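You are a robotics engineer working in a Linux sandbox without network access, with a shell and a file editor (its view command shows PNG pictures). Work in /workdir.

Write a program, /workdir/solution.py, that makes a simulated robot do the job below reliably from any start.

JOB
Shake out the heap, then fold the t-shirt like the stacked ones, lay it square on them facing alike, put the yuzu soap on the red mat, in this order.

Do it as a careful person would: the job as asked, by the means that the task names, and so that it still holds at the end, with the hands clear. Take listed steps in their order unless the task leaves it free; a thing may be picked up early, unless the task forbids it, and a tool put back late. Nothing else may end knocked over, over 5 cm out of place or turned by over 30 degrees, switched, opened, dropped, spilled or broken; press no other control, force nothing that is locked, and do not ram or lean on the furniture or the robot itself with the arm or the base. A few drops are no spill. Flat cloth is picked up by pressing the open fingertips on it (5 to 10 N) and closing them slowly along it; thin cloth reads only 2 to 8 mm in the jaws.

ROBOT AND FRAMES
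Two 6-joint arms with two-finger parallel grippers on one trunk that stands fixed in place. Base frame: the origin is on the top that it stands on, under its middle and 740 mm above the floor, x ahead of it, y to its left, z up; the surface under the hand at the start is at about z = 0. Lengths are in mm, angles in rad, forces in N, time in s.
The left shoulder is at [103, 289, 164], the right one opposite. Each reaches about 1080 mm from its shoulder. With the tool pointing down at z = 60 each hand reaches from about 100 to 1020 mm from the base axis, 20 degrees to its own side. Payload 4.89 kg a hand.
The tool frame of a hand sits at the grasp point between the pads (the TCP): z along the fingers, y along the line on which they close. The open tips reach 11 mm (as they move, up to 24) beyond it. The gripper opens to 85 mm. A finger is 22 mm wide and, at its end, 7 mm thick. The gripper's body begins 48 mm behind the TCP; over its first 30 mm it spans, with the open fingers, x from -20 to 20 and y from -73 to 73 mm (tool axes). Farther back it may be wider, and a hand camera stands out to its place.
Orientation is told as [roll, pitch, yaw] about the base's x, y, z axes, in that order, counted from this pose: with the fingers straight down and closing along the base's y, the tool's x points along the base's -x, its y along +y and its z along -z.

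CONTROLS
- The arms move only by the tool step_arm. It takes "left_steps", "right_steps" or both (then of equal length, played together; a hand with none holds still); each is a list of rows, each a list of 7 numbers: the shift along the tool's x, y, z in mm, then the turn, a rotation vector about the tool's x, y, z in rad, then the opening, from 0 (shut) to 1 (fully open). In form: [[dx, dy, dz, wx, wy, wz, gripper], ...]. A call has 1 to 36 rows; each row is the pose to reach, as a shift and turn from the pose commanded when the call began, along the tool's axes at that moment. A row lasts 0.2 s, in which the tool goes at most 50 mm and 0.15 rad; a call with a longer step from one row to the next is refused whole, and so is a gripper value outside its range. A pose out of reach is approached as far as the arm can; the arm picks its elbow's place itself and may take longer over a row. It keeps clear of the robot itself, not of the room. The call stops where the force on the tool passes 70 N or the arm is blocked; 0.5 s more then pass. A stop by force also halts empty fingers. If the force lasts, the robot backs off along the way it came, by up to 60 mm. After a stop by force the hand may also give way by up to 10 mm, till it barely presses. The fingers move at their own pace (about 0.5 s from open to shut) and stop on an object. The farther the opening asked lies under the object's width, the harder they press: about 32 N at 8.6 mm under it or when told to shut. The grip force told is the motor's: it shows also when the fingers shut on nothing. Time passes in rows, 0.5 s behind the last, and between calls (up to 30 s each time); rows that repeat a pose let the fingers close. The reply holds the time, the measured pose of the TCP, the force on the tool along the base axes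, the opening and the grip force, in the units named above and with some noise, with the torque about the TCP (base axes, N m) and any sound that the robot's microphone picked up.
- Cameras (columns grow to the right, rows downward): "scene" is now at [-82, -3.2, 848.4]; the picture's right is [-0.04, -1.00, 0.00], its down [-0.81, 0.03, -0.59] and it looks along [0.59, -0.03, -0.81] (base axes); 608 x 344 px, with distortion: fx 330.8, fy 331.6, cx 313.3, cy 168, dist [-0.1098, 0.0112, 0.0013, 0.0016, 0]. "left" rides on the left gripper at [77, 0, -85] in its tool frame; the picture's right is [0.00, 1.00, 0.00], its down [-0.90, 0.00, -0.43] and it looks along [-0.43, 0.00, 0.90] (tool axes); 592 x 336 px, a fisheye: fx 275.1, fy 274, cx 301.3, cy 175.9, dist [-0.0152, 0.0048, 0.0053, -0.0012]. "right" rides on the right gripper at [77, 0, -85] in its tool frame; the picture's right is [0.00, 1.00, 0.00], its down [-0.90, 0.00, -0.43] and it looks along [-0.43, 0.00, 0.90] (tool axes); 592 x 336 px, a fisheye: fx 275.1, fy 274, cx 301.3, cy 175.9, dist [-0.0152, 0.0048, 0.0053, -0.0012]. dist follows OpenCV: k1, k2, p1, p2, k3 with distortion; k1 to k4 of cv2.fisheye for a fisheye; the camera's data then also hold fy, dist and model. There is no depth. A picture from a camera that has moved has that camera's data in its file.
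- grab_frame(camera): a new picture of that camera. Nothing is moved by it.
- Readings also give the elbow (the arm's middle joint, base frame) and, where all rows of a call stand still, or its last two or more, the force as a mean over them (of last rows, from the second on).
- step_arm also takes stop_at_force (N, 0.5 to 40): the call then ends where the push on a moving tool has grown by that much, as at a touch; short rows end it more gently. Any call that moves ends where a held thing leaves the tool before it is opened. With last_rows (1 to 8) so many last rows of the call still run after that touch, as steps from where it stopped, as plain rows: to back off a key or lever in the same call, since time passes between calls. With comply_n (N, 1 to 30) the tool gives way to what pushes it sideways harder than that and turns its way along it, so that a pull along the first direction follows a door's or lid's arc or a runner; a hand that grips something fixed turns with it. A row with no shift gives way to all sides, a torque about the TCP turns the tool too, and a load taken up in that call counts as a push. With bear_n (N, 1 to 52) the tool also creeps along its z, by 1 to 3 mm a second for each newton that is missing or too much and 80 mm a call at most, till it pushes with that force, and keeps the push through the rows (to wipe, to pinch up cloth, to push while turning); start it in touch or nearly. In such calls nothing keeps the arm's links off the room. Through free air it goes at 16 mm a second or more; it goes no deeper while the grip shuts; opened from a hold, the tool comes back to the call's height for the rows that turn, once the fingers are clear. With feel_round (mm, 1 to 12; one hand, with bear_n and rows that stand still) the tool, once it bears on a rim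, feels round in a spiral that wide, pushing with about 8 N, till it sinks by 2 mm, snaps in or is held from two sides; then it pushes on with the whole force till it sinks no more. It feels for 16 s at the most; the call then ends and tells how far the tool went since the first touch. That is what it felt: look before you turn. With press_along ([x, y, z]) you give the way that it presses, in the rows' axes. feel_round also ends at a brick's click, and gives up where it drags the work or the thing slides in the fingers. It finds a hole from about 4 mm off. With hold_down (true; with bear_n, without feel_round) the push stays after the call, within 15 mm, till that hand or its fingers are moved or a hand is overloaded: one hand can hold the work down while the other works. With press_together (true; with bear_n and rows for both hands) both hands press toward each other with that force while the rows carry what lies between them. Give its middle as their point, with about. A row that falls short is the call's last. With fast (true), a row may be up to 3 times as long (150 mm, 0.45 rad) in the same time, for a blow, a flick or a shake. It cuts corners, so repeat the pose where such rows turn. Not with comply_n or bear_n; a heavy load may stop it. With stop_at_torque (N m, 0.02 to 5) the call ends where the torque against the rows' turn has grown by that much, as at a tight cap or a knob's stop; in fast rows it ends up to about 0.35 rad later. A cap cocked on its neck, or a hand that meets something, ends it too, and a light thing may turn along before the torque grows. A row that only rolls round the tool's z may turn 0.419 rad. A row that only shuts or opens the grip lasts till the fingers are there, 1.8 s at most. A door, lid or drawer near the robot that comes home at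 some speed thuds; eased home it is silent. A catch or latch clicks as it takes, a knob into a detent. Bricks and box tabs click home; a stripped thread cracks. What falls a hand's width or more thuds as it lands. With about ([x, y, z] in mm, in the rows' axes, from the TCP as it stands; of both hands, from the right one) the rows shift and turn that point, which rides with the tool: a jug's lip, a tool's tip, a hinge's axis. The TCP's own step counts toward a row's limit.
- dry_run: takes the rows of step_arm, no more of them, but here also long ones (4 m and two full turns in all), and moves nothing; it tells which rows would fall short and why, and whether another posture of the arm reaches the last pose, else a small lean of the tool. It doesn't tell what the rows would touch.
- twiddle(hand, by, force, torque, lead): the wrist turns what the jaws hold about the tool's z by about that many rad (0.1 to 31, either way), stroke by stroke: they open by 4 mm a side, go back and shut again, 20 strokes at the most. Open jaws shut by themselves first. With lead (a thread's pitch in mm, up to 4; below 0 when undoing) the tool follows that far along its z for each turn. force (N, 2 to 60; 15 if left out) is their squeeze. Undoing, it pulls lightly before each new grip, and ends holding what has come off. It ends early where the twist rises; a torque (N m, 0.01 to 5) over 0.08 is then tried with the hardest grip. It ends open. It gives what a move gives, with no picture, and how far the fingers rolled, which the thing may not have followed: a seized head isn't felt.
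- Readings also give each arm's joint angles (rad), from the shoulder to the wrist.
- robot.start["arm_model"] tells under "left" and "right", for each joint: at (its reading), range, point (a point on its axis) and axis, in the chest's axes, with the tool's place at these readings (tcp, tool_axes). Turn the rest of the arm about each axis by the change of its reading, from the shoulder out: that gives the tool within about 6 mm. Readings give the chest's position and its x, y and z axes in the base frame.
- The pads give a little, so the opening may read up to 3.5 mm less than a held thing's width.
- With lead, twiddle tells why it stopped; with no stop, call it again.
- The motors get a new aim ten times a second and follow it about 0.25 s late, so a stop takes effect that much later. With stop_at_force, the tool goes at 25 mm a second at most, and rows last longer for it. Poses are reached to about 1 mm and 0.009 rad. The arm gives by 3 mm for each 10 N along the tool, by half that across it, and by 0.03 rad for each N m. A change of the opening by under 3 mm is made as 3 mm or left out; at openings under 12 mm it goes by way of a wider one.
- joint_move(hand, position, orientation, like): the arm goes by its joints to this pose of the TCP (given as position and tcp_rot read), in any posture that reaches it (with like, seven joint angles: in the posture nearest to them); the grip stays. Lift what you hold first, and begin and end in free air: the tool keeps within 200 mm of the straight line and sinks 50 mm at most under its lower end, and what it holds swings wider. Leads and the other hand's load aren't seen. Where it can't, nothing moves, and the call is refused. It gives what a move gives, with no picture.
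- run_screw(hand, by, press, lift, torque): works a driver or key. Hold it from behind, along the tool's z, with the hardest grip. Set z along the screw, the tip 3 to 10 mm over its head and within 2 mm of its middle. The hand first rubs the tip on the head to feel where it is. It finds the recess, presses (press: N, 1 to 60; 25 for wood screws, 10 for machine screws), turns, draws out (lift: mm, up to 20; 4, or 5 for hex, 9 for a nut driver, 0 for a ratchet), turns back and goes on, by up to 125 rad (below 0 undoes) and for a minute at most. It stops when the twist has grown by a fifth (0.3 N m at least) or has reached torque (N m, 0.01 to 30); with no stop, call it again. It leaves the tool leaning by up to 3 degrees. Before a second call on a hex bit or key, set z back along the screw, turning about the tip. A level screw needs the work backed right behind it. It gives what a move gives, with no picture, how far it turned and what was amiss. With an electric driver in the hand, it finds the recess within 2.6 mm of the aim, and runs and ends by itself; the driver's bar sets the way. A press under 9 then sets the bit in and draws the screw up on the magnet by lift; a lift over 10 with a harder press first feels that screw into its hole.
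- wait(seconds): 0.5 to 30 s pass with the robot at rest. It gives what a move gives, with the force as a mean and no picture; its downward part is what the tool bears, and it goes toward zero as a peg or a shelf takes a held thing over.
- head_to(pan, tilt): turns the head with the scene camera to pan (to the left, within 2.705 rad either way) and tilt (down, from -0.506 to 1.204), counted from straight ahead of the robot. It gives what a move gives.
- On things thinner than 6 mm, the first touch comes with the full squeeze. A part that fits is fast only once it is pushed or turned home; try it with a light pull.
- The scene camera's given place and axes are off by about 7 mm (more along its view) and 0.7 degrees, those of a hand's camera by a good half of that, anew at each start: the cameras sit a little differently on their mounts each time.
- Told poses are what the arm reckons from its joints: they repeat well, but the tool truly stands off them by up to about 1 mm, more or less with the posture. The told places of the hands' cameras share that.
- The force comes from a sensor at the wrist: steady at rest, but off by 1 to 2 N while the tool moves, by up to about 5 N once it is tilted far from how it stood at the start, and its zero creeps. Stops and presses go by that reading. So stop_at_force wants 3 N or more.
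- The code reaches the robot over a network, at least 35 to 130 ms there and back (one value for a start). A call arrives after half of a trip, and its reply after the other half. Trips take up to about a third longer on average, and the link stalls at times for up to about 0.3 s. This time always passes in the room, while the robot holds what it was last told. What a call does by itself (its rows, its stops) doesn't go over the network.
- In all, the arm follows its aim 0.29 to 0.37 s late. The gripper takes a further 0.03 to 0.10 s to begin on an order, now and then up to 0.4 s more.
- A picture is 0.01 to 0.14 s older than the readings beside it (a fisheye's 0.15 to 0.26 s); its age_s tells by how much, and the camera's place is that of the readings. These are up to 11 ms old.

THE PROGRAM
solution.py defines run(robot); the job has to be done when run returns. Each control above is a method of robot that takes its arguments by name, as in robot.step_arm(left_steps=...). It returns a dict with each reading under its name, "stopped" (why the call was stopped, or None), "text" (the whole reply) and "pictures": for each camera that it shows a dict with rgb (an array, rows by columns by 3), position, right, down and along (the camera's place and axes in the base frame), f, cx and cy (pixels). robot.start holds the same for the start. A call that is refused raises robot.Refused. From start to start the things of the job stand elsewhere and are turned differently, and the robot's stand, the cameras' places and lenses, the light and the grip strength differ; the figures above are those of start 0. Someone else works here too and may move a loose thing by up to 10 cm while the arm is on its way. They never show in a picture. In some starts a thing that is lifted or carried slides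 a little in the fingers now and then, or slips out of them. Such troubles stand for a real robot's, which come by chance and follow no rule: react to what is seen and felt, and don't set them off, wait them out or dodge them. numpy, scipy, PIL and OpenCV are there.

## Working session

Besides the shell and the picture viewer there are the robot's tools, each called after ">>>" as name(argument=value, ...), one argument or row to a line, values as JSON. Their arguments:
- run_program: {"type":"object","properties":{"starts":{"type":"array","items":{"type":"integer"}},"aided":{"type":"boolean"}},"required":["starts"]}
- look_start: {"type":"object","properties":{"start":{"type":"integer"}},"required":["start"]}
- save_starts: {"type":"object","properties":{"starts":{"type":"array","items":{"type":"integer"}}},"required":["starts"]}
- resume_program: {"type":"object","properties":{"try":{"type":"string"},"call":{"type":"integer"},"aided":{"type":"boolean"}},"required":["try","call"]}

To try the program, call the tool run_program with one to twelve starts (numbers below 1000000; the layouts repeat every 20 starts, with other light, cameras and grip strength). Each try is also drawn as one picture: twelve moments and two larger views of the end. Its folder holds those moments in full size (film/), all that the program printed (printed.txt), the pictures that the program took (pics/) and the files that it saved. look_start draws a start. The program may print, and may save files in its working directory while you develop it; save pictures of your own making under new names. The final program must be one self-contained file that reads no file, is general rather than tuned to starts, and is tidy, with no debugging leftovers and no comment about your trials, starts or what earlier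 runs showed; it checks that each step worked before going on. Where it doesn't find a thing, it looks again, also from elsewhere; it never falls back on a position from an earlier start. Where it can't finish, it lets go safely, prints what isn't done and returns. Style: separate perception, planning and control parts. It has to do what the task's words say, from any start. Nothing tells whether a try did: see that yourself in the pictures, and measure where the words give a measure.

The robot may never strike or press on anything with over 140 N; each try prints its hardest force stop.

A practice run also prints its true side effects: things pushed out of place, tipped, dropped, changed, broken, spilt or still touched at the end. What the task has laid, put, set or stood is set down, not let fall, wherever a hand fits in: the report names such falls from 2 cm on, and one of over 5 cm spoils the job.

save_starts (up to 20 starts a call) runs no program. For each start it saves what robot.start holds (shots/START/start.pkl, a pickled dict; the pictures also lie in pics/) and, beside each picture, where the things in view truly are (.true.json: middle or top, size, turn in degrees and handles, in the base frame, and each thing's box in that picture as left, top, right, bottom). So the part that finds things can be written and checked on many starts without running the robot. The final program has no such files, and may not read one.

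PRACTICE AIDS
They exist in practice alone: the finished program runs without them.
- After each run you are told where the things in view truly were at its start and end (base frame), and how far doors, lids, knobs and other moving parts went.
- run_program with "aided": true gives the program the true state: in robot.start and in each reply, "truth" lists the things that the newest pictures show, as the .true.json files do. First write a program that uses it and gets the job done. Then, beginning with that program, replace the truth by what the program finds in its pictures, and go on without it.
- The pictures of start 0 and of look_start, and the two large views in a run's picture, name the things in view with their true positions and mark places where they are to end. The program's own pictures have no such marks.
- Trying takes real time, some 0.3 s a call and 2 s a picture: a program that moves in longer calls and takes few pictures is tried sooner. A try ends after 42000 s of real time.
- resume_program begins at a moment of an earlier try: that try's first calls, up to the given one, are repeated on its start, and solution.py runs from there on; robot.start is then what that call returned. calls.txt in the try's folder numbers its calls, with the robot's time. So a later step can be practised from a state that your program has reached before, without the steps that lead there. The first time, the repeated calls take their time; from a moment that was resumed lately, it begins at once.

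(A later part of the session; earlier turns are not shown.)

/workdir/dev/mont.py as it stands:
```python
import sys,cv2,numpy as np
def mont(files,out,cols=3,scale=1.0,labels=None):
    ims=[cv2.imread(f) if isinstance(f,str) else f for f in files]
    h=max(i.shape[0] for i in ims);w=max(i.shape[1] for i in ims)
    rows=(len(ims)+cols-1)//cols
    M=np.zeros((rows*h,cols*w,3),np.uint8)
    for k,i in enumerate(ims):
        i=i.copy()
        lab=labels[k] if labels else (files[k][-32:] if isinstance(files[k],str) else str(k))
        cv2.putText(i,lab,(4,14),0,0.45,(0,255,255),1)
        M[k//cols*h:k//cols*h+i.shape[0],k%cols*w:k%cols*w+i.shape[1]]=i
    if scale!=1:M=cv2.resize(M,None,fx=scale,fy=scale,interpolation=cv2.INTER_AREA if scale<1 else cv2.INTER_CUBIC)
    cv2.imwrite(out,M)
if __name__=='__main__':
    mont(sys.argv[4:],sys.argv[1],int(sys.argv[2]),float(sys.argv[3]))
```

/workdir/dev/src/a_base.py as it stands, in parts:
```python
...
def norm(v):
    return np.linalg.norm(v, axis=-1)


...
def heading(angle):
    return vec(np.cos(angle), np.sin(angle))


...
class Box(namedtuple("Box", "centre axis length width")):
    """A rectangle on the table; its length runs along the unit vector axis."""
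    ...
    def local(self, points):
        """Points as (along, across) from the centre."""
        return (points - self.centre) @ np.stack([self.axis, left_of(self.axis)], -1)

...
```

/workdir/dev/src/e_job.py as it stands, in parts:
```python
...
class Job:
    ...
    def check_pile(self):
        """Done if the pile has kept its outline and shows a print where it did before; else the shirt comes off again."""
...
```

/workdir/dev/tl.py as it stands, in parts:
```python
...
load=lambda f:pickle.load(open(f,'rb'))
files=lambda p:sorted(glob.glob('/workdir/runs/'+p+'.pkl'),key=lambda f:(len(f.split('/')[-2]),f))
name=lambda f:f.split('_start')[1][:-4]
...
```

```bash
cd /workdir/dev; cat src/x_dev.py; cat tl.py; cat story.py; cat pv.py; cat t9.py; cat caps.py; ls; ls ..; ls ../tries 2>/dev/null | tail -15
```

```text
import pickle, time, sys, traceback
STARTS=%STARTS%
_run=run
def run(robot):
    G=globals(); t0=time.time(); f=open('log.txt','w'); S={'n':0,'T':{},'job':None}
    p=vec(*robot.start['left_position'],*robot.start['right_position']); idx=min(STARTS,key=lambda k:norm(p-STARTS[k]))
    np.set_printoptions(precision=2,suppress=True,linewidth=250)
    def log(*a): print(*a,file=f,flush=True)
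    def where():
        fr=sys._getframe(); names=[]
        while fr:
            if isinstance(fr.f_locals.get('self'),Job) and fr.f_code.co_name not in('<lambda>','<dictcomp>','fold_and_stack'): names.append(fr.f_code.co_name); S['job']=fr.f_locals['self']
            fr=fr.f_back
        return '.'.join(names[::-1])
    def truth(r):
        for t in r.get('truth') or []:
            k=t['name']
            if k.startswith('folded'): k+=str(int(t.get('centre',t.get('top',[0,0,0]))[2]//12))
            S['T'][k]=t
    class Proxy:
        start=robot.start; Refused=robot.Refused; head_to=staticmethod(robot.head_to)
        def step_arm(s,**k):
            r=robot.step_arm(**k)
            log(f"  t={r['time_s']} real={time.time()-t0:.0f} {where()}",*[f"{h[0]}:{np.round(r[h+'_position'])} F{np.round(r[h+'_ft_force'])} w{r[h+'_gripper_width']}" for h in HANDS],str(r['stopped'] or '')[:110],*[l[:200] for l in r['text'].split('\n') if 'sound' in l or 'short by' in l])
            return r
        def grab_frame(s,camera,tag=''):
            r=robot.grab_frame(camera=camera); truth(r); S['n']+=1; w=where(); A=S['job'].arms; name=f"d{S['n']:03d}_{w}{tag}_{camera}"; E=getattr(S['job'],'eyes',None); pic=dict(r['pictures'][camera]); err=np.zeros(3)
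            if E: err=E.scene_error if camera=='scene' else E.errors[camera]@camera_axes(pic); pic['position']=pic['position']+err
            pickle.dump(dict(pic=pic,err=err,stack=S['job'].stack and tuple(S['job'].stack) if E else None,truth=dict(S['T']),reading={k:v for k,v in A.reading.items() if k not in('pictures','text')},links2=A.arm_links(LEFT)+A.arm_links(RIGHT) if camera=='scene' else A.finger_links(camera)),open(name+'.pkl','wb'))
            t=S['T'].get('blue t-shirt'); log('PIC',name,*([t.get('lies_open'),t.get('own_corners'),t.get('neck')] if t and camera=='scene' else []))
            return r
    P=Proxy(); truth(robot.start)
    def show(v):
        if isinstance(v,np.ndarray): return str(v) if v.size<5 else '..'
        if isinstance(v,(tuple,list)): return '('+' '.join(map(show,v))+')'
        if isinstance(v,dict): return '{'+' '.join(k[0]+':'+show(x) for k,x in v.items())+'}'
        return f'{v:.2f}' if isinstance(v,float) else str(v)
    def watch(owner,name,before=None,after=None,tell=True):
        g=G[name] if owner is None else getattr(owner,name)
        def w(*a,**k):
            if before: before()
            r=g(*a,**k)
            if tell: log('=',name,show(r))
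            if after: after()
            return r
        G.__setitem__(name,w) if owner is None else setattr(owner,name,w)
    pics=lambda tag,*cams:lambda:[P.grab_frame(c,tag) for c in cams]
    late=lambda fn:lambda:fn() if any(k in where() for k in('fold','put_on','hem')) else None
    for n in('find_mat','find_soap','find_stack','find_tray','measure_body','find_neck','fit_lay','camera_error','find_flat_body','pinch_near','roomy_place','end_pinches','side_pinches'): watch(None,n)
    g=refit
    def refit2(pinch,points):
        r=g(pinch,points)
        if sys._getframe(1).f_code.co_name!='corner_pinch': log('= refit',show(pinch.anchor),'->',r and show(r.anchor-pinch.anchor))
        return r
    G['refit']=refit2
    watch(Job,'hang',after=pics('+hang','scene')); watch(Eyes,'hanging_print'); watch(Arms,'tip_height')
    watch(Job,'pinch',after=late(pics('+held',*HANDS)),tell=False)
    watch(None,'leaving_legs',before=late(pics('+down','scene',*HANDS)),tell=False)
    mv=Arms.move
    def move(self,*legs,**k):
        if self.time()>G.get('HARD_LIMIT',1e9) and 'soap' not in where() and 'withdraw' not in where() and not any(k in where() for k in('fold_','put_on','check','take_back')): raise robot.Refused('dev time limit')
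        if len(legs)==10 and where()=='put_on_stack' and G.get('PEEK',1):
            mv(self,*legs[:8]); pics('+up','scene',*HANDS)(); legs=legs[8:]
        return mv(self,*legs,**k)
    Arms.move=move
    watch(Job,'put_down',after=pics('+put','scene'),tell=False)
    watch(Job,'withdraw',after=pics('+end','scene',RIGHT),tell=False)
    Failed.__init__=lambda s,m:log('FAILED',where(),m)
    G.update(%SETTINGS%); log('idx',idx,%SETTINGS%)
    try: _run(P)
    except Exception: log(traceback.format_exc()); print(traceback.format_exc()[-600:])
    log('TRUTH',S['T'])
import glob,pickle,json,sys
exec(open('/workdir/dev/src/a_base.py').read()+open('/workdir/dev/src/b_see.py').read())
from mont import mont
np.set_printoptions(precision=1,suppress=True,linewidth=200)
load=lambda f:pickle.load(open(f,'rb'))
files=lambda p:sorted(glob.glob('/workdir/runs/'+p+'.pkl'),key=lambda f:(len(f.split('/')[-2]),f))
name=lambda f:f.split('_start')[1][:-4]
def cloth_of(d):
    v=View(d['pic'],TABLE,TABLE.lifted(CLOTH_Z),links_of(d));y=TABLE.points[...,1];x=TABLE.points[...,0]
    r=[c for c in v.cloths((x<830)&(x>110)&(y<560)) if TABLE.points[c][:,1].mean()>-200]
    return v,(r or v.cloths((y>-200)&(x>110)))[0]
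G=Grid((130,-250),(830,550),2.)
def canvas(d,G=G):
    px=project(d['pic'],G.lifted(CLOTH_Z)).astype(np.float32);return cv2.remap(d['pic']['rgb'],px[...,0],px[...,1],cv2.INTER_LINEAR)[::-1,::-1,::-1].copy()
def uv(p,G=G): return tuple(np.round((np.array(G.shape)-1-(p-G.low)/G.cell)[::-1]).astype(int).tolist())
def dot(im,p,c,r=3,G=G): cv2.circle(im,uv(p,G),r,c,1)
def line(im,p,q,c,G=G): cv2.line(im,uv(p,G),uv(q,G),c,1)
def poly(im,P,c,G=G): [line(im,p,q,c,G) for p,q in zip(P,np.roll(P,1,0))]
def links_of(d): return d['links2'] if 'links2' in d else [(a,b,68.) for c in d.get('links',[]) for a,b in zip(c,c[1:])]
import sys,glob,re
for d in sorted(glob.glob(f'/workdir/runs/{sys.argv[1]}_start*'),key=lambda f:(len(f),f)):
    out=[];t=0;last=None
    for l in open(d+'/log.txt'):
        m=re.match(r'  t=([\d.]+) real=(\d+) (\S*)',l)
        if m:
            t=float(m[1]);real=m[2];st=[s for s in m[3].split('.') if s.startswith(('spread','fold_','put_','park','shake','check','take_b'))];st=st[-1] if st else last
            if st!=last: out.append(f'[{t:.0f} {st.replace("spread_","")}]');last=st
            if 'short by' in l: out.append('SHORT'+re.search(r'short by ([\d]+)',l)[1])
            if 'sound' in l: out.append('SOUND')
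        if l.startswith('FAILED'): out.append('FAIL:'+' '.join(l.split()[2:])[:48].upper())
        if l.startswith('= hang '): out.append('hang'+l[8:11])
        if l.startswith('= hanging_print True'): out.append('PRINT')
        if l.startswith('= measure_body'): out.append('body'+'/'.join(re.findall(r'(\d+)\.\d+\)? ?',l.split(']')[-1])) if 'None' not in l else 'bodyNone')
        if l.startswith('= fit_lay'): out.append('m'+l[12:15])
        if l.startswith('Traceback'): out.append('CRASH')
    print(d.split('start')[1],'real',real,' '.join(out),'\n')
"""pv.py out cols scale [plan:x0:y0:x1:y1:cell[:z]] patterns...  montage of pickled pictures"""
import sys,glob,pickle,cv2,numpy as np,re
sys.path.insert(0,'/workdir/dev')
from mont import mont
exec(open('/workdir/dev/src/a_base.py').read())
def load(f): return pickle.load(open(f,'rb'))
def show(f,plan=None,z=5,marks=True):
    d=load(f);p=d['pic'];t=d['truth'].get('blue t-shirt') if d.get('truth') else None
    K=np.array(t['own_corners']+[t['neck']],float) if t and marks and 'own_corners' in t else []
    if plan is None:
        im=p['rgb'][...,::-1].copy();uv=project(p,K) if len(K) else []
    else:
        px=project(p,plan.lifted(z)).astype(np.float32);im=cv2.remap(p['rgb'],px[...,0],px[...,1],cv2.INTER_LINEAR)[::-1,::-1,::-1].copy()
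        uv=(np.array(plan.shape)-1-(K[:,:2]-plan.low)/plan.cell)[:,::-1] if len(K) else []
    for k,q in enumerate(uv):
        if abs(q).max()<900: cv2.circle(im,tuple(np.round(q).astype(int).tolist()),3,[(0,0,255),(0,255,0),(255,0,255),(0,255,255),(255,255,255)][k],1)
    return im
def label(f):
    a,b=f.split('/')[-2:];b=b[:-4].replace('look_at_shirt','L').replace('spread_','').replace('_scene','').replace('shake_out.','')
    return a.split('start')[-1]+'/'+b[1:]
if __name__=='__main__':
    out,cols,scale,*pats=sys.argv[1:];plan=None;z=5
    if pats[0].startswith('plan'):
        v=[float(q) for q in pats[0].split(':')[1:]] or [150,-250,800,500,1.5];plan=Grid(v[:2],v[2:4],v[4]);pats=pats[1:];z=(v+[5])[5]
    fs=[f for p in pats for f in sorted(glob.glob(('/workdir/runs/' if p[0]!='/' else '')+p+'.pkl'),key=lambda f:(len(f.split('/')[-2]),f))]
    mont([show(f,plan,z) for f in fs],out,int(cols),float(scale),[label(f) for f in fs])
from tl import *
import time
exec(open('src/c_plan.py').read())

G=Grid((180,-230),(780,520),2.)
ims=[];labs=[]
for f in [f for p in sys.argv[2:] for f in files(p)]:
    d=load(f)
    v,c=cloth_of(d);s=Shirt(TABLE.points[c],TABLE.outline(c),[]);t0=time.time();L=fit_lay(s,AHEAD);dt=time.time()-t0
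    im=canvas(d,G);t=d['truth']['blue t-shirt'];K=np.array(t['own_corners'])[:,:2]

    for k,q in enumerate(K): dot(im,q,(0,0,255) if k<2 else (255,0,255),3,G)
    for i,c in enumerate(L.hem+L.sleeves):
        p=uv(c.place,G);cv2.putText(im,('H' if i<2 else 'S')+f'{c.clearance:.0f},{c.from_crease:.0f}',p,0,0.5,(255,255,255),1)
    if L.match<.8: act,ps='shake',[]
    elif lie_free(L.hem,100):
        a=left_of(unit(L.hem[0].place-L.hem[1].place));act,ps='hem',end_pinches(s.points,a*np.sign(a@(L.hem[0].place-s.points.mean(0)))).values()
    elif lie_free(L.sleeves,45): act,ps='sleeves',[pinch_near(s,c.place) for c in L.sleeves]
    else: act,ps='one',[pinch_near(s,freest_corner(L).place)]
    for p in ps: line(im,p.anchor,p.anchor+45*p.outward,(0,255,255),G);dot(im,p.anchor,(0,255,255),4,G)
    ims.append(im);labs.append(name(f)[:8]+f' m{L.match:.2f} {act} a{len(s.points)*6.25/1000:.0f}')
print(dt)
mont(ims,sys.argv[1],6,0.85,labs)
import numpy as np
from kin import *
BASE={'left':np.array([60,420,164.]),'right':np.array([60,-420,164.])}
def aik(h,P,R):
    """analytic link points (elbow up, standard posture) -> capsules or None"""
    B=BASE[h];w=P-242*R[:,2];d=w-B;r=np.hypot(*d[:2]);s=1 if h=='left' else -1
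    if r<135:return None
    a=np.arctan2(d[1],d[0])+s*np.arcsin(127/r);f=np.array([np.cos(a),np.sin(a),0]);l=s*np.array([np.sin(a),-np.cos(a),0])
    k=np.cross(R[:,2],l)*-s
    k=np.cross(l,R[:,2]);k/=np.linalg.norm(k)+1e-9
    if (k@f if abs(R[2,2])>.3 else k[2])<0:k=-k
    w2=w-100*k;w1=w2-127*l;e=w1-B;D=np.linalg.norm(e)
    if D>812 or D<125:return None
    x=(425**2-392**2+D*D)/(2*D);u=e/D;n=np.array([0,0,1.])*(u@f)-f*u[2]
    el=B+u*x+n*np.sqrt(425**2-x*x)
    cam=P+77*R[:,0]-85*R[:,2]
    return dict(D=D,caps=[(B-[0,0,164],B+[0,0,20],66),(B,B+150*l,62),(B+138*l,el+138*l,50),(el+150*l,el,60),(el,w1,42),(w1-15*l,w2,42),(w2-15*k,w,42),(w-15*R[:,2],P-90*R[:,2],42),(P-70*R[:,2]+45*R[:,1],P-70*R[:,2]-45*R[:,1],25),(cam,cam-15*R[:,2],25),(P-60*R[:,2],P,15)])
def segd(a,b,c,d):
    t=np.linspace(0,1,9)[:,None];p=a+t*(b-a);v=d-c;s=np.clip((p-c)@v/(v@v),0,1)[:,None]
    return np.linalg.norm(p-c-s*v,axis=1).min()
MAST=(np.array([0,0,0.]),np.array([-40,0,850.]),25)
def clear(poses):
    A={h:aik(h,*poses[h]) for h in poses}
    if any(a is None for a in A.values()):return -200
    m=min(min(800-a['D'],a['D']-135) for a in A.values())
    for a in A.values():
        for c in a['caps'][2:]: m=min(m,segd(c[0],c[1],*MAST[:2])-c[2]-MAST[2])
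        for c in a['caps'][6:]:
            for d in a['caps'][:3]: m=min(m,segd(c[0],c[1],d[0],d[1])-c[2]-d[2])
    if len(A)==2:
        for c in A['left']['caps']:
            for d in A['right']['caps']:
                m=min(m,segd(d[0],d[1],c[0],c[1])-c[2]-d[2] if np.linalg.norm(d[1]-d[0])<np.linalg.norm(c[1]-c[0]) else segd(c[0],c[1],d[0],d[1])-c[2]-d[2])
    return m
def why(poses):
    A={h:aik(h,*poses[h]) for h in poses};o=[]
    for h,a in A.items():
        o+=[(800-a['D'],h[0]+'far'),(a['D']-135,h[0]+'near')]
        o+=[(segd(c[0],c[1],*MAST[:2])-c[2]-MAST[2],h[0]+'mast') for c in a['caps'][2:]]
        o+=[(segd(c[0],c[1],d[0],d[1])-c[2]-d[2],h[0]+'self') for c in a['caps'][6:] for d in a['caps'][:3]]
    for i,c in enumerate(A['left']['caps']):
        for j,d in enumerate(A['right']['caps']): o.append((min(segd(d[0],d[1],c[0],c[1]),segd(c[0],c[1],d[0],d[1]))-c[2]-d[2],f'L{i}R{j}'))
    v,n=min(o);return round(v),n
a.png
b.png
build.sh
build_exp.sh
cal.py
caps.py
e.py
ed.py
fit.py
kin.py
ld.py
lib0.py
m0.txt
m1.txt
mk.py
mock.py
mockout
mont.py
old
pv.py
src
story.py
t.py
t1.py
t10.py
t11.py
t12.py
t2.py
t3.py
t4.py
t5.py
t6.py
t7.py
t8.py
t9.py
tl.py
__pycache__
dev
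pics
runs
shots
solution.py
start0
```

```bash
cd /workdir; ls runs/011_start21 | head -100; grep TRUTH runs/011_start21/log.txt; cat runs/011_start21/printed.txt | tail -20
```

```text
calls.txt
d001___init___left.pkl
d002___init___right.pkl
d003_survey_scene.pkl
d004_survey.look_at_stack_right.pkl
d005_park_soap.look_at_shirt_scene.pkl
d006_park_soap_scene.pkl
d007_park_soap.move_soap.search_soap_left.pkl
d008_park_soap.move_soap.take_soap_left.pkl
d009_park_soap.move_soap.take_soap_left.pkl
d010_park_soap.move_soap.search_soap_left.pkl
d011_shake_out.look_at_shirt_scene.pkl
d012_shake_out.spread_across.pinch_right.pkl
d013_shake_out.spread_across.trail_scene.pkl
d014_shake_out.spread_across.pinch_left.pkl
d015_shake_out.spread_across.trail_scene.pkl
d016_shake_out.spread_across.pinch_right.pkl
d017_shake_out.spread_across+hang_scene.pkl
d018_spread_further.look_at_shirt_scene.pkl
d019_spread_further.spread_by_sleeves.pinch_left.pkl
d020_spread_further.spread_by_sleeves.pinch_right.pkl
d021_spread_further.spread_by_sleeves+hang_scene.pkl
d022_spread_further.look_at_shirt_scene.pkl
d023_spread_further.spread_by_hem.pinch_left.pkl
d024_spread_further.spread_by_hem.pinch_right.pkl
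d025_spread_further.spread_by_hem+held_left.pkl
d026_spread_further.spread_by_hem+held_right.pkl
d027_spread_further.spread_by_hem+hang_scene.pkl
d028_spread_further.spread_by_hem_scene.pkl
d029_spread_further.spread_by_hem.lay.let_go+down_scene.pkl
d030_spread_further.spread_by_hem.lay.let_go+down_left.pkl
d031_spread_further.spread_by_hem.lay.let_go+down_right.pkl
d032_fold_sides.look_at_shirt_scene.pkl
d033_fold_sides.fold.pinch_left.pkl
d034_fold_sides.fold.pinch_right.pkl
d035_fold_sides.fold+held_left.pkl
d036_fold_sides.fold+held_right.pkl
d037_fold_sides.fold.let_go+down_scene.pkl
d038_fold_sides.fold.let_go+down_left.pkl
d039_fold_sides.fold.let_go+down_right.pkl
d040_fold_sides.look_at_shirt_scene.pkl
d041_fold_sides.fold.pinch_left.pkl
d042_fold_sides.fold.pinch_right.pkl
d043_fold_sides.fold+held_left.pkl
d044_fold_sides.fold+held_right.pkl
d045_fold_sides.fold.let_go+down_scene.pkl
d046_fold_sides.fold.let_go+down_left.pkl
d047_fold_sides.fold.let_go+down_right.pkl
d048_fold_in_half.look_at_shirt_scene.pkl
d049_fold_in_half.fold.pinch_left.pkl
d050_fold_in_half.fold.pinch_right.pkl
d051_fold_in_half.fold+held_left.pkl
d052_fold_in_half.fold+held_right.pkl
d053_fold_in_half.fold.let_go+down_scene.pkl
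d054_fold_in_half.fold.let_go+down_left.pkl
d055_fold_in_half.fold.let_go+down_right.pkl
d056_put_on_stack.look_at_stack_right.pkl
d057_put_on_stack.look_at_shirt_scene.pkl
d058_put_on_stack.pinch_left.pkl
d059_put_on_stack.pinch_right.pkl
d060_put_on_stack+held_left.pkl
d061_put_on_stack+held_right.pkl
d062_put_on_stack+up_scene.pkl
d063_put_on_stack+up_left.pkl
d064_put_on_stack+up_right.pkl
d065_put_on_stack.let_go+down_scene.pkl
d066_put_on_stack.let_go+down_left.pkl
d067_put_on_stack.let_go+down_right.pkl
d068_check_pile.look_at_stack_right.pkl
d069_put_soap_on_mat.move_soap.search_soap_right.pkl
d070_put_soap_on_mat.move_soap.mat_right.pkl
d071_put_soap_on_mat.move_soap.take_soap_right.pkl
d072_put_soap_on_mat.move_soap.take_soap_right.pkl
d073_put_soap_on_mat.move_soap.search_soap_right.pkl
d074_put_soap_on_mat.move_soap.mat_right.pkl
d075_+end_scene.pkl
d076_+end_right.pkl
film
film.png
log.txt
pics
printed.txt
solution.py
TRUTH {'blue t-shirt': {'name': 'blue t-shirt', 'centre': [417.0, -337.0, 59.0], 'corners': [[523.0, -230.0, 49.0], [313.0, -232.0, 72.0], [324.0, -464.0, 55.0], [541.0, -436.0, 71.0]], 'top_z': 85.0, 'own_corners': [[524.0, -288.0, 54.0], [518.0, -386.0, 56.0], [423.0, -393.0, 55.0], [375.0, -267.0, 65.0]], 'lies_open': 0.3, 'neck': [542.0, -337.0, 48.0]}, 'yuzu soap': {'name': 'yuzu soap', 'centre': [457.0, -520.0, 19.0], 'size': [58.0, 38.0, 24.0], 'yaw': -174.0, 'tilt': 0, 'foot_top_z': [7.0, 31.0]}, 'red mat': {'name': 'red mat', 'top': [458.0, -517.0, 6.0], 'size': [90.0, 120.0], 'yaw': -85.0}, 'folded blue t-shirt3': {'name': 'folded blue t-shirt', 'centre': [434.0, -338.0, 36.0], 'size': [215.0, 244.0, 21.0], 'yaw': -83.0, 'tilt': 0, 'foot_top_z': [26.0, 46.0]}, 'folded blue t-shirt1': {'name': 'folded blue t-shirt', 'centre': [448.0, -338.0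, 15.0], 'size': [215.0, 244.0, 21.0], 'yaw': -86.0, 'tilt': 0, 'foot_top_z': [3.0, 27.0]}, 'black guest tray': {'name': 'black guest tray', 'centre': [446.0, -394.0, 10.0], 'size': [360.0, 310.0, 20.0], 'yaw': -85.0, 'tilt': 0, 'foot_top_z': [0.0, 20.0]}, 'empty plastic bottle': {'name': 'empty plastic bottle', 'centre': [891.0, 408.0, -260.0], 'size': [64.0, 62.0, 200.0], 'yaw': -4.0, 'tilt': 0, 'foot_top_z': [-360.0, -160.0]}}
```

```bash
cd /workdir/dev; cat > pile.py <<'E'
"""pile.py run : true pose of the laid shirt against the stack's top shirt"""
from tl import *
for f in files(sys.argv[1]+'_start*/*check_pile.look_at_stack_right'):
    d=load(f);T=d['truth'];t=T.get('blue t-shirt');s=T.get('folded blue t-shirt3')
    if not t or not s: print(name(f),'no truth');continue
    B=Box(np.array(s['centre'][:2]),heading(np.radians(s['yaw']+90)),244,215)
    C=np.array(t['corners']);K=np.array(t['own_corners']+[t['neck']])
    print(name(f)[:8],'centre',B.local(np.array(t['centre'][:2])),t['centre'][2],'top',t['top_z'],'corners',*[np.r_[B.local(c[:2]),c[2]].round() for c in C],'| own',*[np.r_[B.local(c[:2]),c[2]].round() for c in K])
E
python3 pile.py 011
```

```text
21/d068_ centre [-16.8   3.1] 59.0 top 85.0 corners [101.  96.  49.] [-107.  120.   72.] [-125. -112.   55.] [  94. -110.   71.] | own [95. 39. 54.] [ 78. -58.  56.] [-18. -53.  55.] [-50.  78.  65.] [107. -12.  48.]
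22/d069_ centre [-20.4  -5.2] 57.0 top 78.0 corners [-125.  110.   55.] [-126. -126.   48.] [  96. -106.   75.] [ 93. 103.  51.] | own [93. 42. 61.] [ 86. -55.  55.] [-35.   1.  54.] [-27.   0.  52.] [110. -12.  48.]
23/d068_ centre [-17.5  -5.5] 59.0 top 84.0 corners [ 91. 107.  52.] [-123.   98.   66.] [-119. -117.   70.] [ 100. -107.   52.] | own [108.  49.  55.] [ 92. -56.  66.] [-56. -41.  51.] [-29. -19.  51.] [113.   2.  50.]
25/d077_ centre [ -8.5 -12.2] 58.0 top 85.0 corners [107.  98.  61.] [-122.   96.   67.] [-106. -120.   54.] [ 103. -111.   51.] | own [82. 42. 50.] [106. -66.  51.] [-10. -24.  56.] [  5. -35.  60.] [116.  11.  48.]
27/d070_ centre [-9.3  4.7] 58.0 top 86.0 corners [112. 104.  55.] [-111.  120.   70.] [-117. -104.   71.] [  92. -112.   68.] | own [110.  44.  59.] [100. -56.  54.] [ 4. 10. 51.] [-41.  34.  52.] [118.  -0.  49.]
28/d076_ centre [-27.3  -7.4] 58.0 top 86.0 corners [ 88. 102.  63.] [-133.   94.   46.] [-115. -129.   62.] [105. -96.  53.] | own [92. 43. 61.] [100. -40.  64.] [-65. -18.  51.] [-47.  13.  51.] [ 97. -20.  63.]
30/d069_ centre [-11.9   7.8] 58.0 top 80.0 corners [-111.  120.   61.] [-119. -106.   66.] [  99. -104.   62.] [104. 100.  47.] | own [93. 39. 51.] [ 93. -39.  55.] [-14. -12.  60.] [-27.  25.  59.] [116.  -6.  48.]
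31/d069_ centre [-17.8   4.6] 59.0 top 88.0 corners [-115.  127.   46.] [-119. -116.   65.] [  98. -100.   66.] [109. 107.  60.] | own [101.  63.  52.] [ 85. -63.  64.] [-43.  10.  51.] [-60.  71.  54.] [107.  -7.  55.]
31/d070_ centre [-17.8   4.6] 59.0 top 88.0 corners [-115.  127.   46.] [-119. -116.   65.] [  98. -100.   66.] [109. 107.  60.] | own [101.  63.  52.] [ 85. -63.  64.] [-43.  10.  51.] [-60.  71.  54.] [107.  -7.  55.]
```

View /workdir/runs/011_start21/film.png

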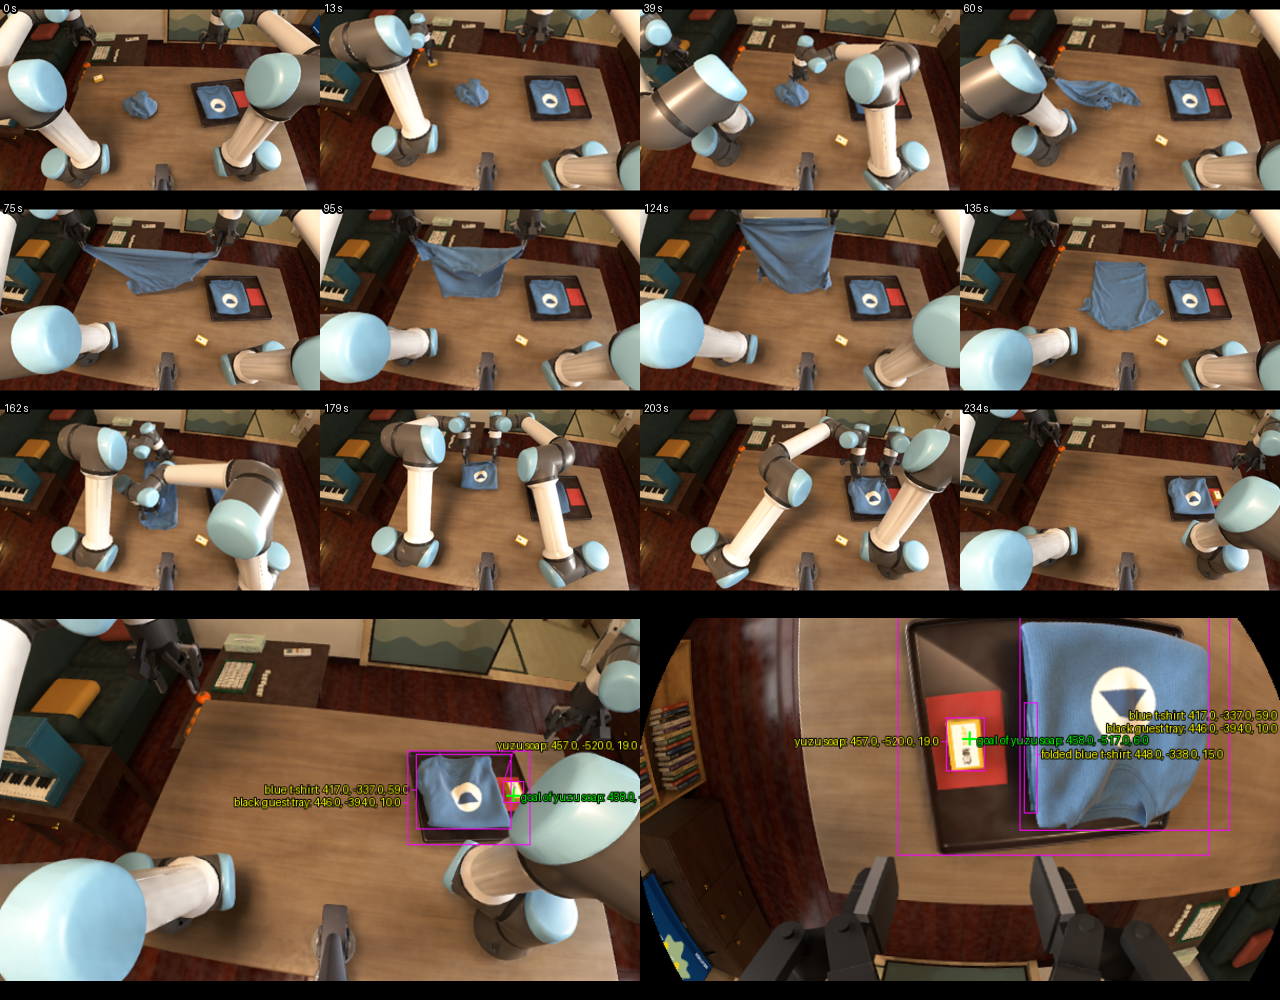

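```bash
cd /workdir/dev; cat > t.py <<'E'
from tl import *
for s in (21,22,23,25,27,28,30,31):
  for p in('fold_sides.look_at_shirt_scene','fold_in_half.look_at_shirt_scene','put_on_stack.look_at_shirt_scene','check_pile.look_at_stack_right'):
    for f in files(f'011_start{s}/*{p}'):
        t=load(f)['truth']['blue t-shirt'];C=np.array(t['corners'])
        print(name(f)[:30].ljust(30),'cz',t['centre'][2],'top',t['top_z'],'sides',norm(C[:,:2]-np.roll(C[:,:2],1,0)).round(),t['lies_open'])
E
python3 t.py; set -f; python3 pv.py a.png 4 0.75 '011_start*/*put_on_stack.look_at_shirt_scene' >/dev/null; python3 pv.py b.png 4 1 plan:280:-500:620:-180:0.9:60 '011_start*/*check_pile.look_at_stack_right'
```

```text
21/d032_fold_sides.look_at_shi cz 5.0 top 33.0 sides [327. 383. 476. 380.] 0.93
21/d040_fold_sides.look_at_shi cz 6.0 top 39.0 sides [270. 464. 352. 376.] 0.76
21/d048_fold_in_half.look_at_s cz 8.0 top 46.0 sides [201. 459. 206. 460.] 0.57
21/d057_put_on_stack.look_at_s cz 14.0 top 43.0 sides [208. 228. 217. 221.] 0.3
21/d068_check_pile.look_at_sta cz 59.0 top 85.0 sides [207. 210. 232. 219.] 0.3
22/d033_fold_sides.look_at_shi cz 4.0 top 33.0 sides [334. 392. 453. 404.] 0.93
22/d041_fold_sides.look_at_shi cz 6.0 top 33.0 sides [267. 456. 312. 405.] 0.74
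22/d049_fold_in_half.look_at_s cz 7.0 top 53.0 sides [205. 458. 201. 466.] 0.58
22/d058_put_on_stack.look_at_s cz 13.0 top 40.0 sides [216. 221. 229. 220.] 0.29
22/d069_check_pile.look_at_sta cz 57.0 top 78.0 sides [218. 237. 223. 208.] 0.31
23/d032_fold_sides.look_at_shi cz 4.0 top 33.0 sides [395. 460. 394. 338.] 0.94
23/d040_fold_sides.look_at_shi cz 6.0 top 44.0 sides [273. 466. 320. 393.] 0.73
23/d048_fold_in_half.look_at_s cz 8.0 top 46.0 sides [214. 467. 183. 470.] 0.56
23/d057_put_on_stack.look_at_s cz 14.0 top 43.0 sides [222. 231. 213. 228.] 0.3
23/d068_check_pile.look_at_sta cz 59.0 top 84.0 sides [214. 214. 215. 219.] 0.3
25/d041_fold_sides.look_at_shi cz 4.0 top 24.0 sides [336. 384. 501. 400.] 0.95
25/d049_fold_sides.look_at_shi cz 5.0 top 24.0 sides [270. 466. 351. 395.] 0.74
25/d057_fold_in_half.look_at_s cz 7.0 top 39.0 sides [211. 466. 201. 453.] 0.56
25/d066_put_on_stack.look_at_s cz 12.0 top 44.0 sides [210. 228. 216. 216.] 0.3
25/d077_check_pile.look_at_sta cz 58.0 top 85.0 sides [209. 229. 216. 208.] 0.3
27/d032_fold_sides.look_at_shi cz 4.0 top 33.0 sides [343. 392. 470. 382.] 0.93
27/d040_fold_sides.look_at_shi cz 6.0 top 34.0 sides [265. 462. 340. 384.] 0.74
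27/d048_fold_in_half.look_at_s cz 7.0 top 37.0 sides [209. 462. 191. 468.] 0.57
27/d057_put_on_stack.look_at_s cz 13.0 top 42.0 sides [215. 229. 223. 230.] 0.31
27/d070_check_pile.look_at_sta cz 58.0 top 86.0 sides [217. 223. 224. 209.] 0.31
28/d040_fold_sides.look_at_shi cz 5.0 top 29.0 sides [400. 440. 395. 337.] 0.92
28/d048_fold_sides.look_at_shi cz 6.0 top 51.0 sides [456. 336. 397. 268.] 0.76
28/d056_fold_in_half.look_at_s cz 8.0 top 54.0 sides [451. 188. 473. 207.] 0.55
28/d065_put_on_stack.look_at_s cz 13.0 top 45.0 sides [228. 211. 241. 211.] 0.29
28/d076_check_pile.look_at_sta cz 58.0 top 86.0 sides [199. 221. 224. 222.] 0.3
30/d032_fold_sides.look_at_shi cz 5.0 top 32.0 sides [327. 390. 458. 386.] 0.93
30/d040_fold_sides.look_at_shi cz 6.0 top 31.0 sides [269. 456. 343. 373.] 0.75
30/d048_fold_in_half.look_at_s cz 8.0 top 30.0 sides [201. 457. 204. 462.] 0.56
30/d057_put_on_stack.look_at_s cz 14.0 top 46.0 sides [205. 223. 223. 230.] 0.3
30/d069_check_pile.look_at_sta cz 58.0 top 80.0 sides [216. 226. 218. 205.] 0.31
31/d032_fold_sides.look_at_shi cz 5.0 top 33.0 sides [388. 440. 370. 339.] 0.91
31/d040_fold_sides.look_at_shi cz 7.0 top 47.0 sides [277. 469. 322. 374.] 0.75
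31/d048_fold_in_half.look_at_s cz 8.0 top 45.0 sides [464. 174. 466. 221.] 0.58
31/d057_put_on_stack.look_at_s cz 13.0 top 43.0 sides [233. 236. 227. 222.] 0.32
31/d069_check_pile.look_at_sta cz 59.0 top 88.0 sides [224. 243. 217. 208.] 0.3
31/d070_check_pile.look_at_sta cz 59.0 top 88.0 sides [224. 243. 217. 208.] 0.3
```

View /workdir/dev/b.png

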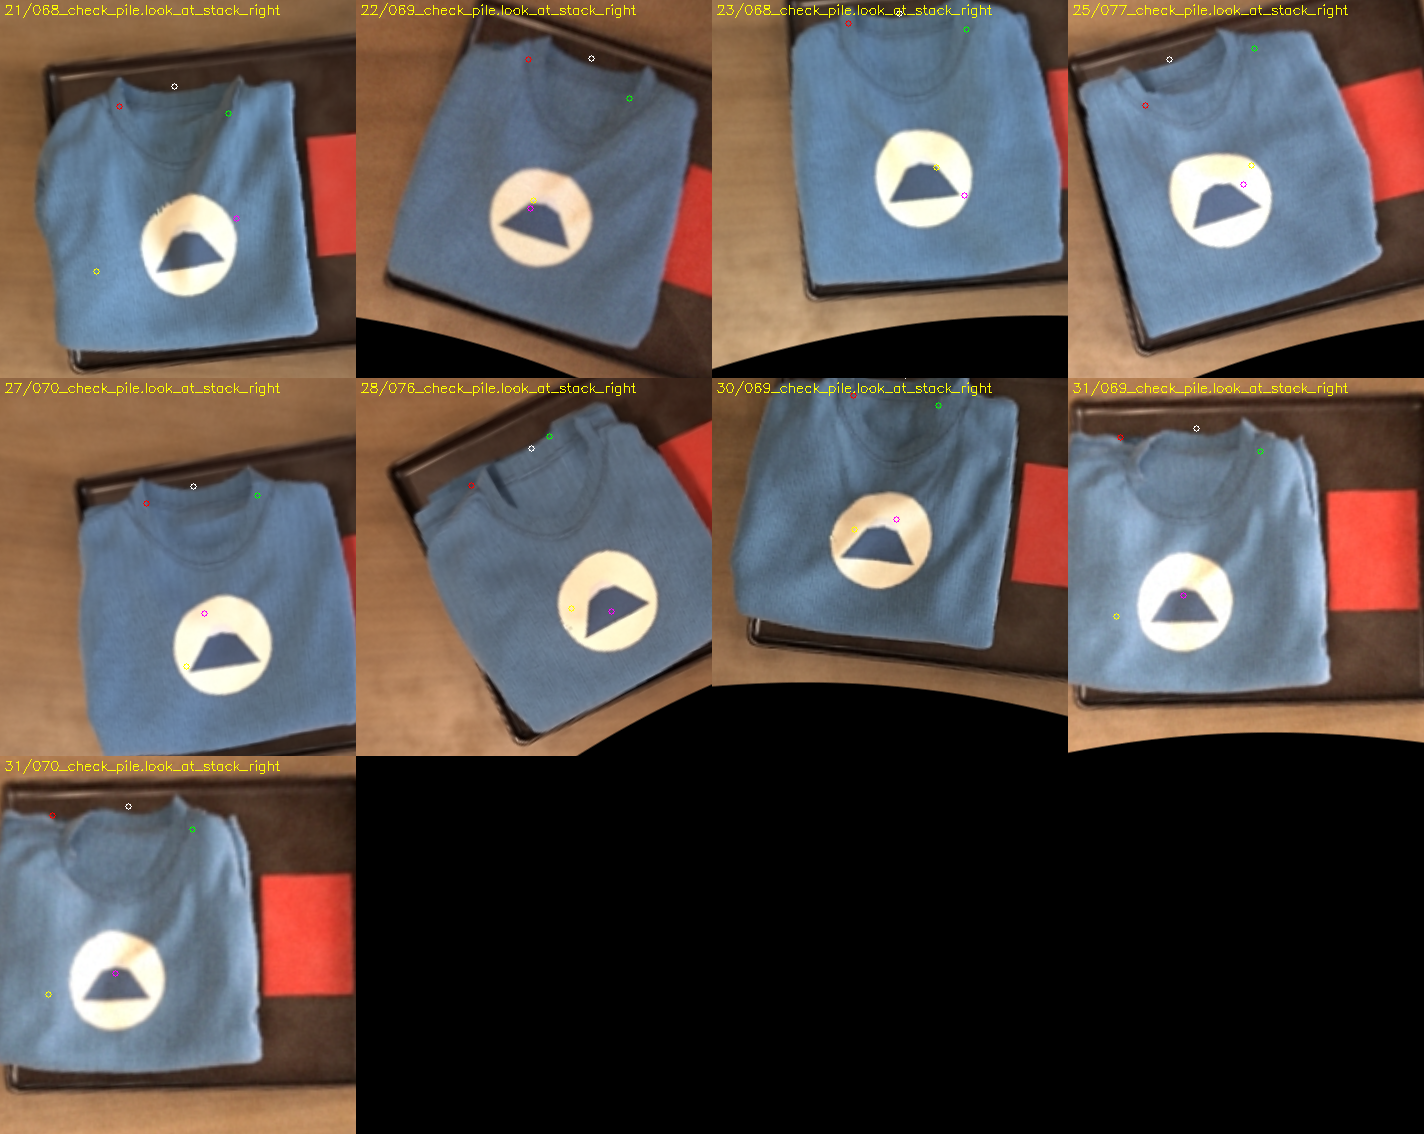

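```bash
cd /workdir/dev; set -f; python3 pv.py a.png 4 0.62 '011_start26/*put_on_stack.pinch*' '011_start27/*put_on_stack.pinch*' '011_start27/*put_on_stack+held*' '011_start30/*put_on_stack.pinch*' '011_start30/*put_on_stack+held*' '011_start21/*put_on_stack.pinch*' '011_start21/*put_on_stack+held*'; set +f; grep -h -A22 'put_on_stack.look_at_shirt_scene' ../runs/011_start26/log.txt | cut -c1-220 | head -50
```

```text
PIC d057_put_on_stack.look_at_shirt_scene 0.31 [[724.0, 137.0, 12.0], [674.0, 23.0, 5.0], [585.0, 86.0, 7.0], [538.0, 89.0, 5.0]] [705.0, 73.0, 11.0]
= measure_body (([596.83  80.45] [ 1.  -0.1] 234.00 228.86) 19.90)
= end_pinches {l:([674.61 168.48] [ 1.  -0.1] [0.1 1. ] 48.00) r:([651.6  -19.32] [ 1.  -0.1] [-0.1 -1. ] 48.00)}
  t=193.0 real=2209 put_on_stack.pinch l:[708. 164. 108.] F[-0. -0.  0.] w66.2 r:[686. -22. 107.] F[1. 0. 0.] w65.5 
PIC d058_put_on_stack.pinch_left
= refit [674.61 168.48] -> [8.78 9.19]
PIC d059_put_on_stack.pinch_right
= refit [651.6  -19.32] -> [-7.12  4.84]
  t=194.9 real=2229 put_on_stack.pinch l:[718. 175.  23.] F[-1.  0. 11.] w67.7 r:[679. -18.  24.] F[-1. -1. 11.] w67.0 
= tip_height 5.78
= tip_height 6.78
  t=198.1 real=2312 put_on_stack.pinch l:[693. 178.  28.] F[ 0. -1.  2.] w4.8 r:[654. -15.  30.] F[ 2. -1.  4.] w6.7 
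  t=200.3 real=2374 put_on_stack.pinch l:[716. 174. 106.] F[ 0. -0. -0.] w66.2 r:[653. -15.  30.] F[ 2. -1.  4.] w6.7 
PIC d060_put_on_stack.pinch_left
= refit [683.39 177.67] -> [-16.59   3.03]
  t=202.2 real=2427 put_on_stack.pinch l:[701. 178.  23.] F[-2.  0. 12.] w67.7 r:[653. -15.  30.] F[ 2. -1.  4.] w6.7 
= tip_height 5.78
  t=204.7 real=2501 put_on_stack.pinch l:[675. 180.  29.] F[ 1. -1.  2.] w4.4 r:[653. -15.  30.] F[ 2. -1.  4.] w6.7 
  t=206.8 real=2558 put_on_stack.pinch l:[701. 177. 106.] F[ 0. -0. -1.] w65.9 r:[653. -15.  30.] F[ 2. -1.  4.] w6.7 
PIC d061_put_on_stack.pinch_left
= refit [666.8 180.7] -> [-14.5    1.62]
  t=208.7 real=2606 put_on_stack.pinch l:[686. 179.  23.] F[-2.  0. 11.] w67.3 r:[653. -15.  30.] F[ 2. -1.  4.] w6.7 
= tip_height 5.78
```

View /workdir/dev/a.png

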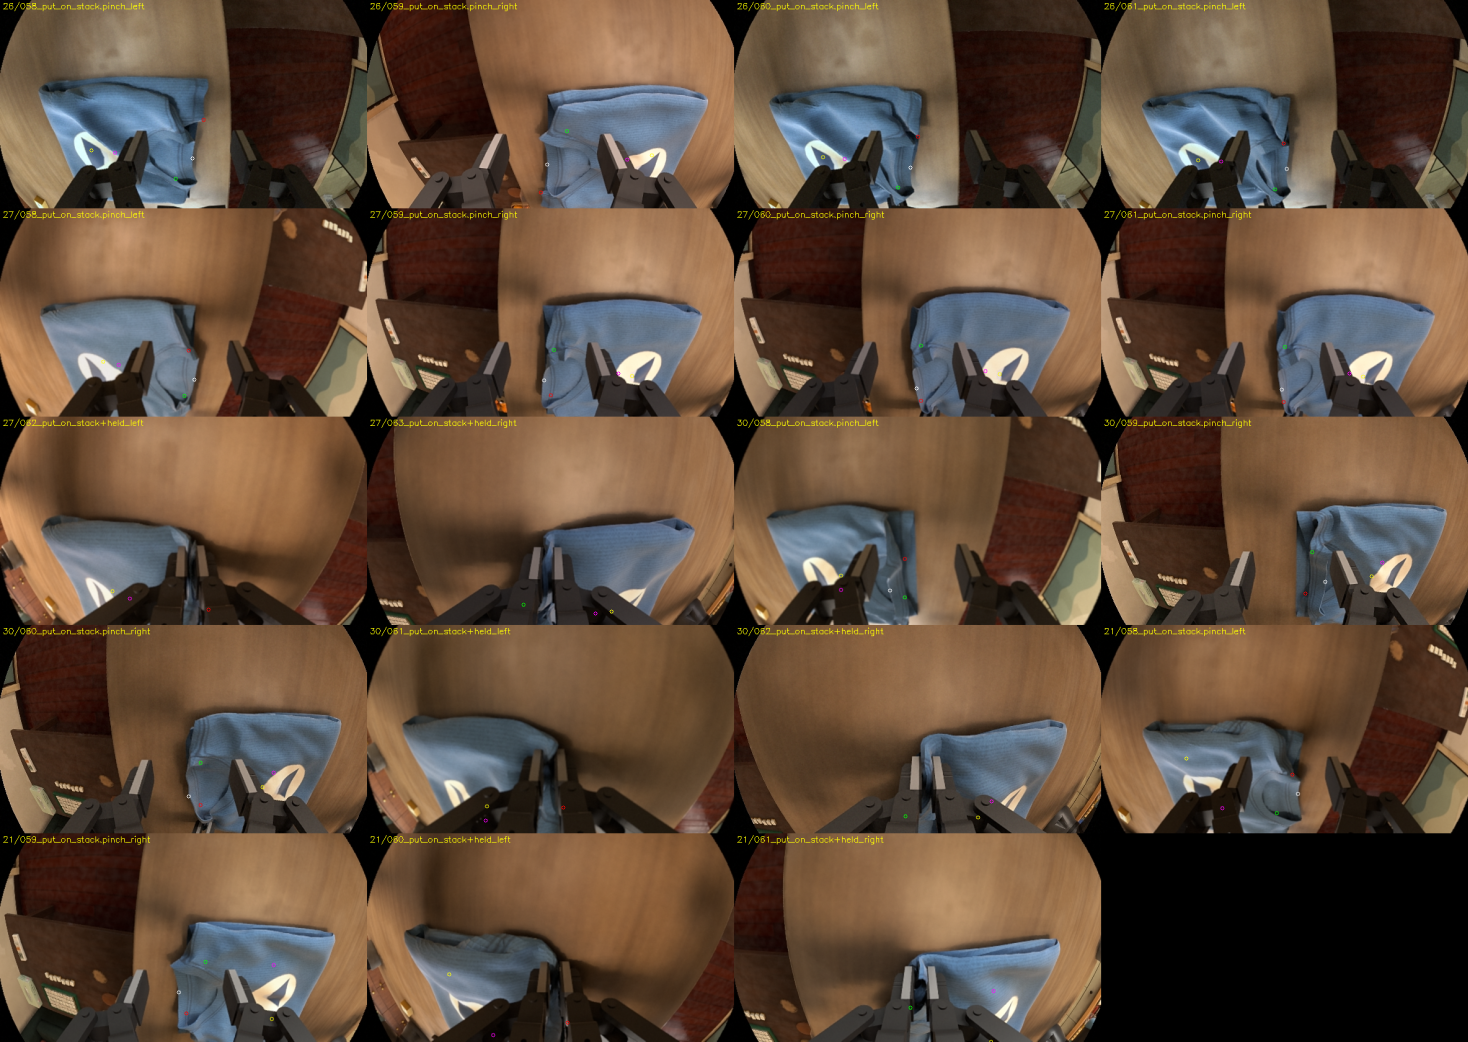

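```bash
cd /workdir/dev; set -f; python3 pv.py a.png 5 1 plan:170:-90:740:270:1.2:6 '011_start*/*fold_in_half.look_at_shirt_scene' ; python3 pv.py b.png 4 0.62 '011_start*/*fold_in_half.fold.pinch*'
```

```text
(no output)
```

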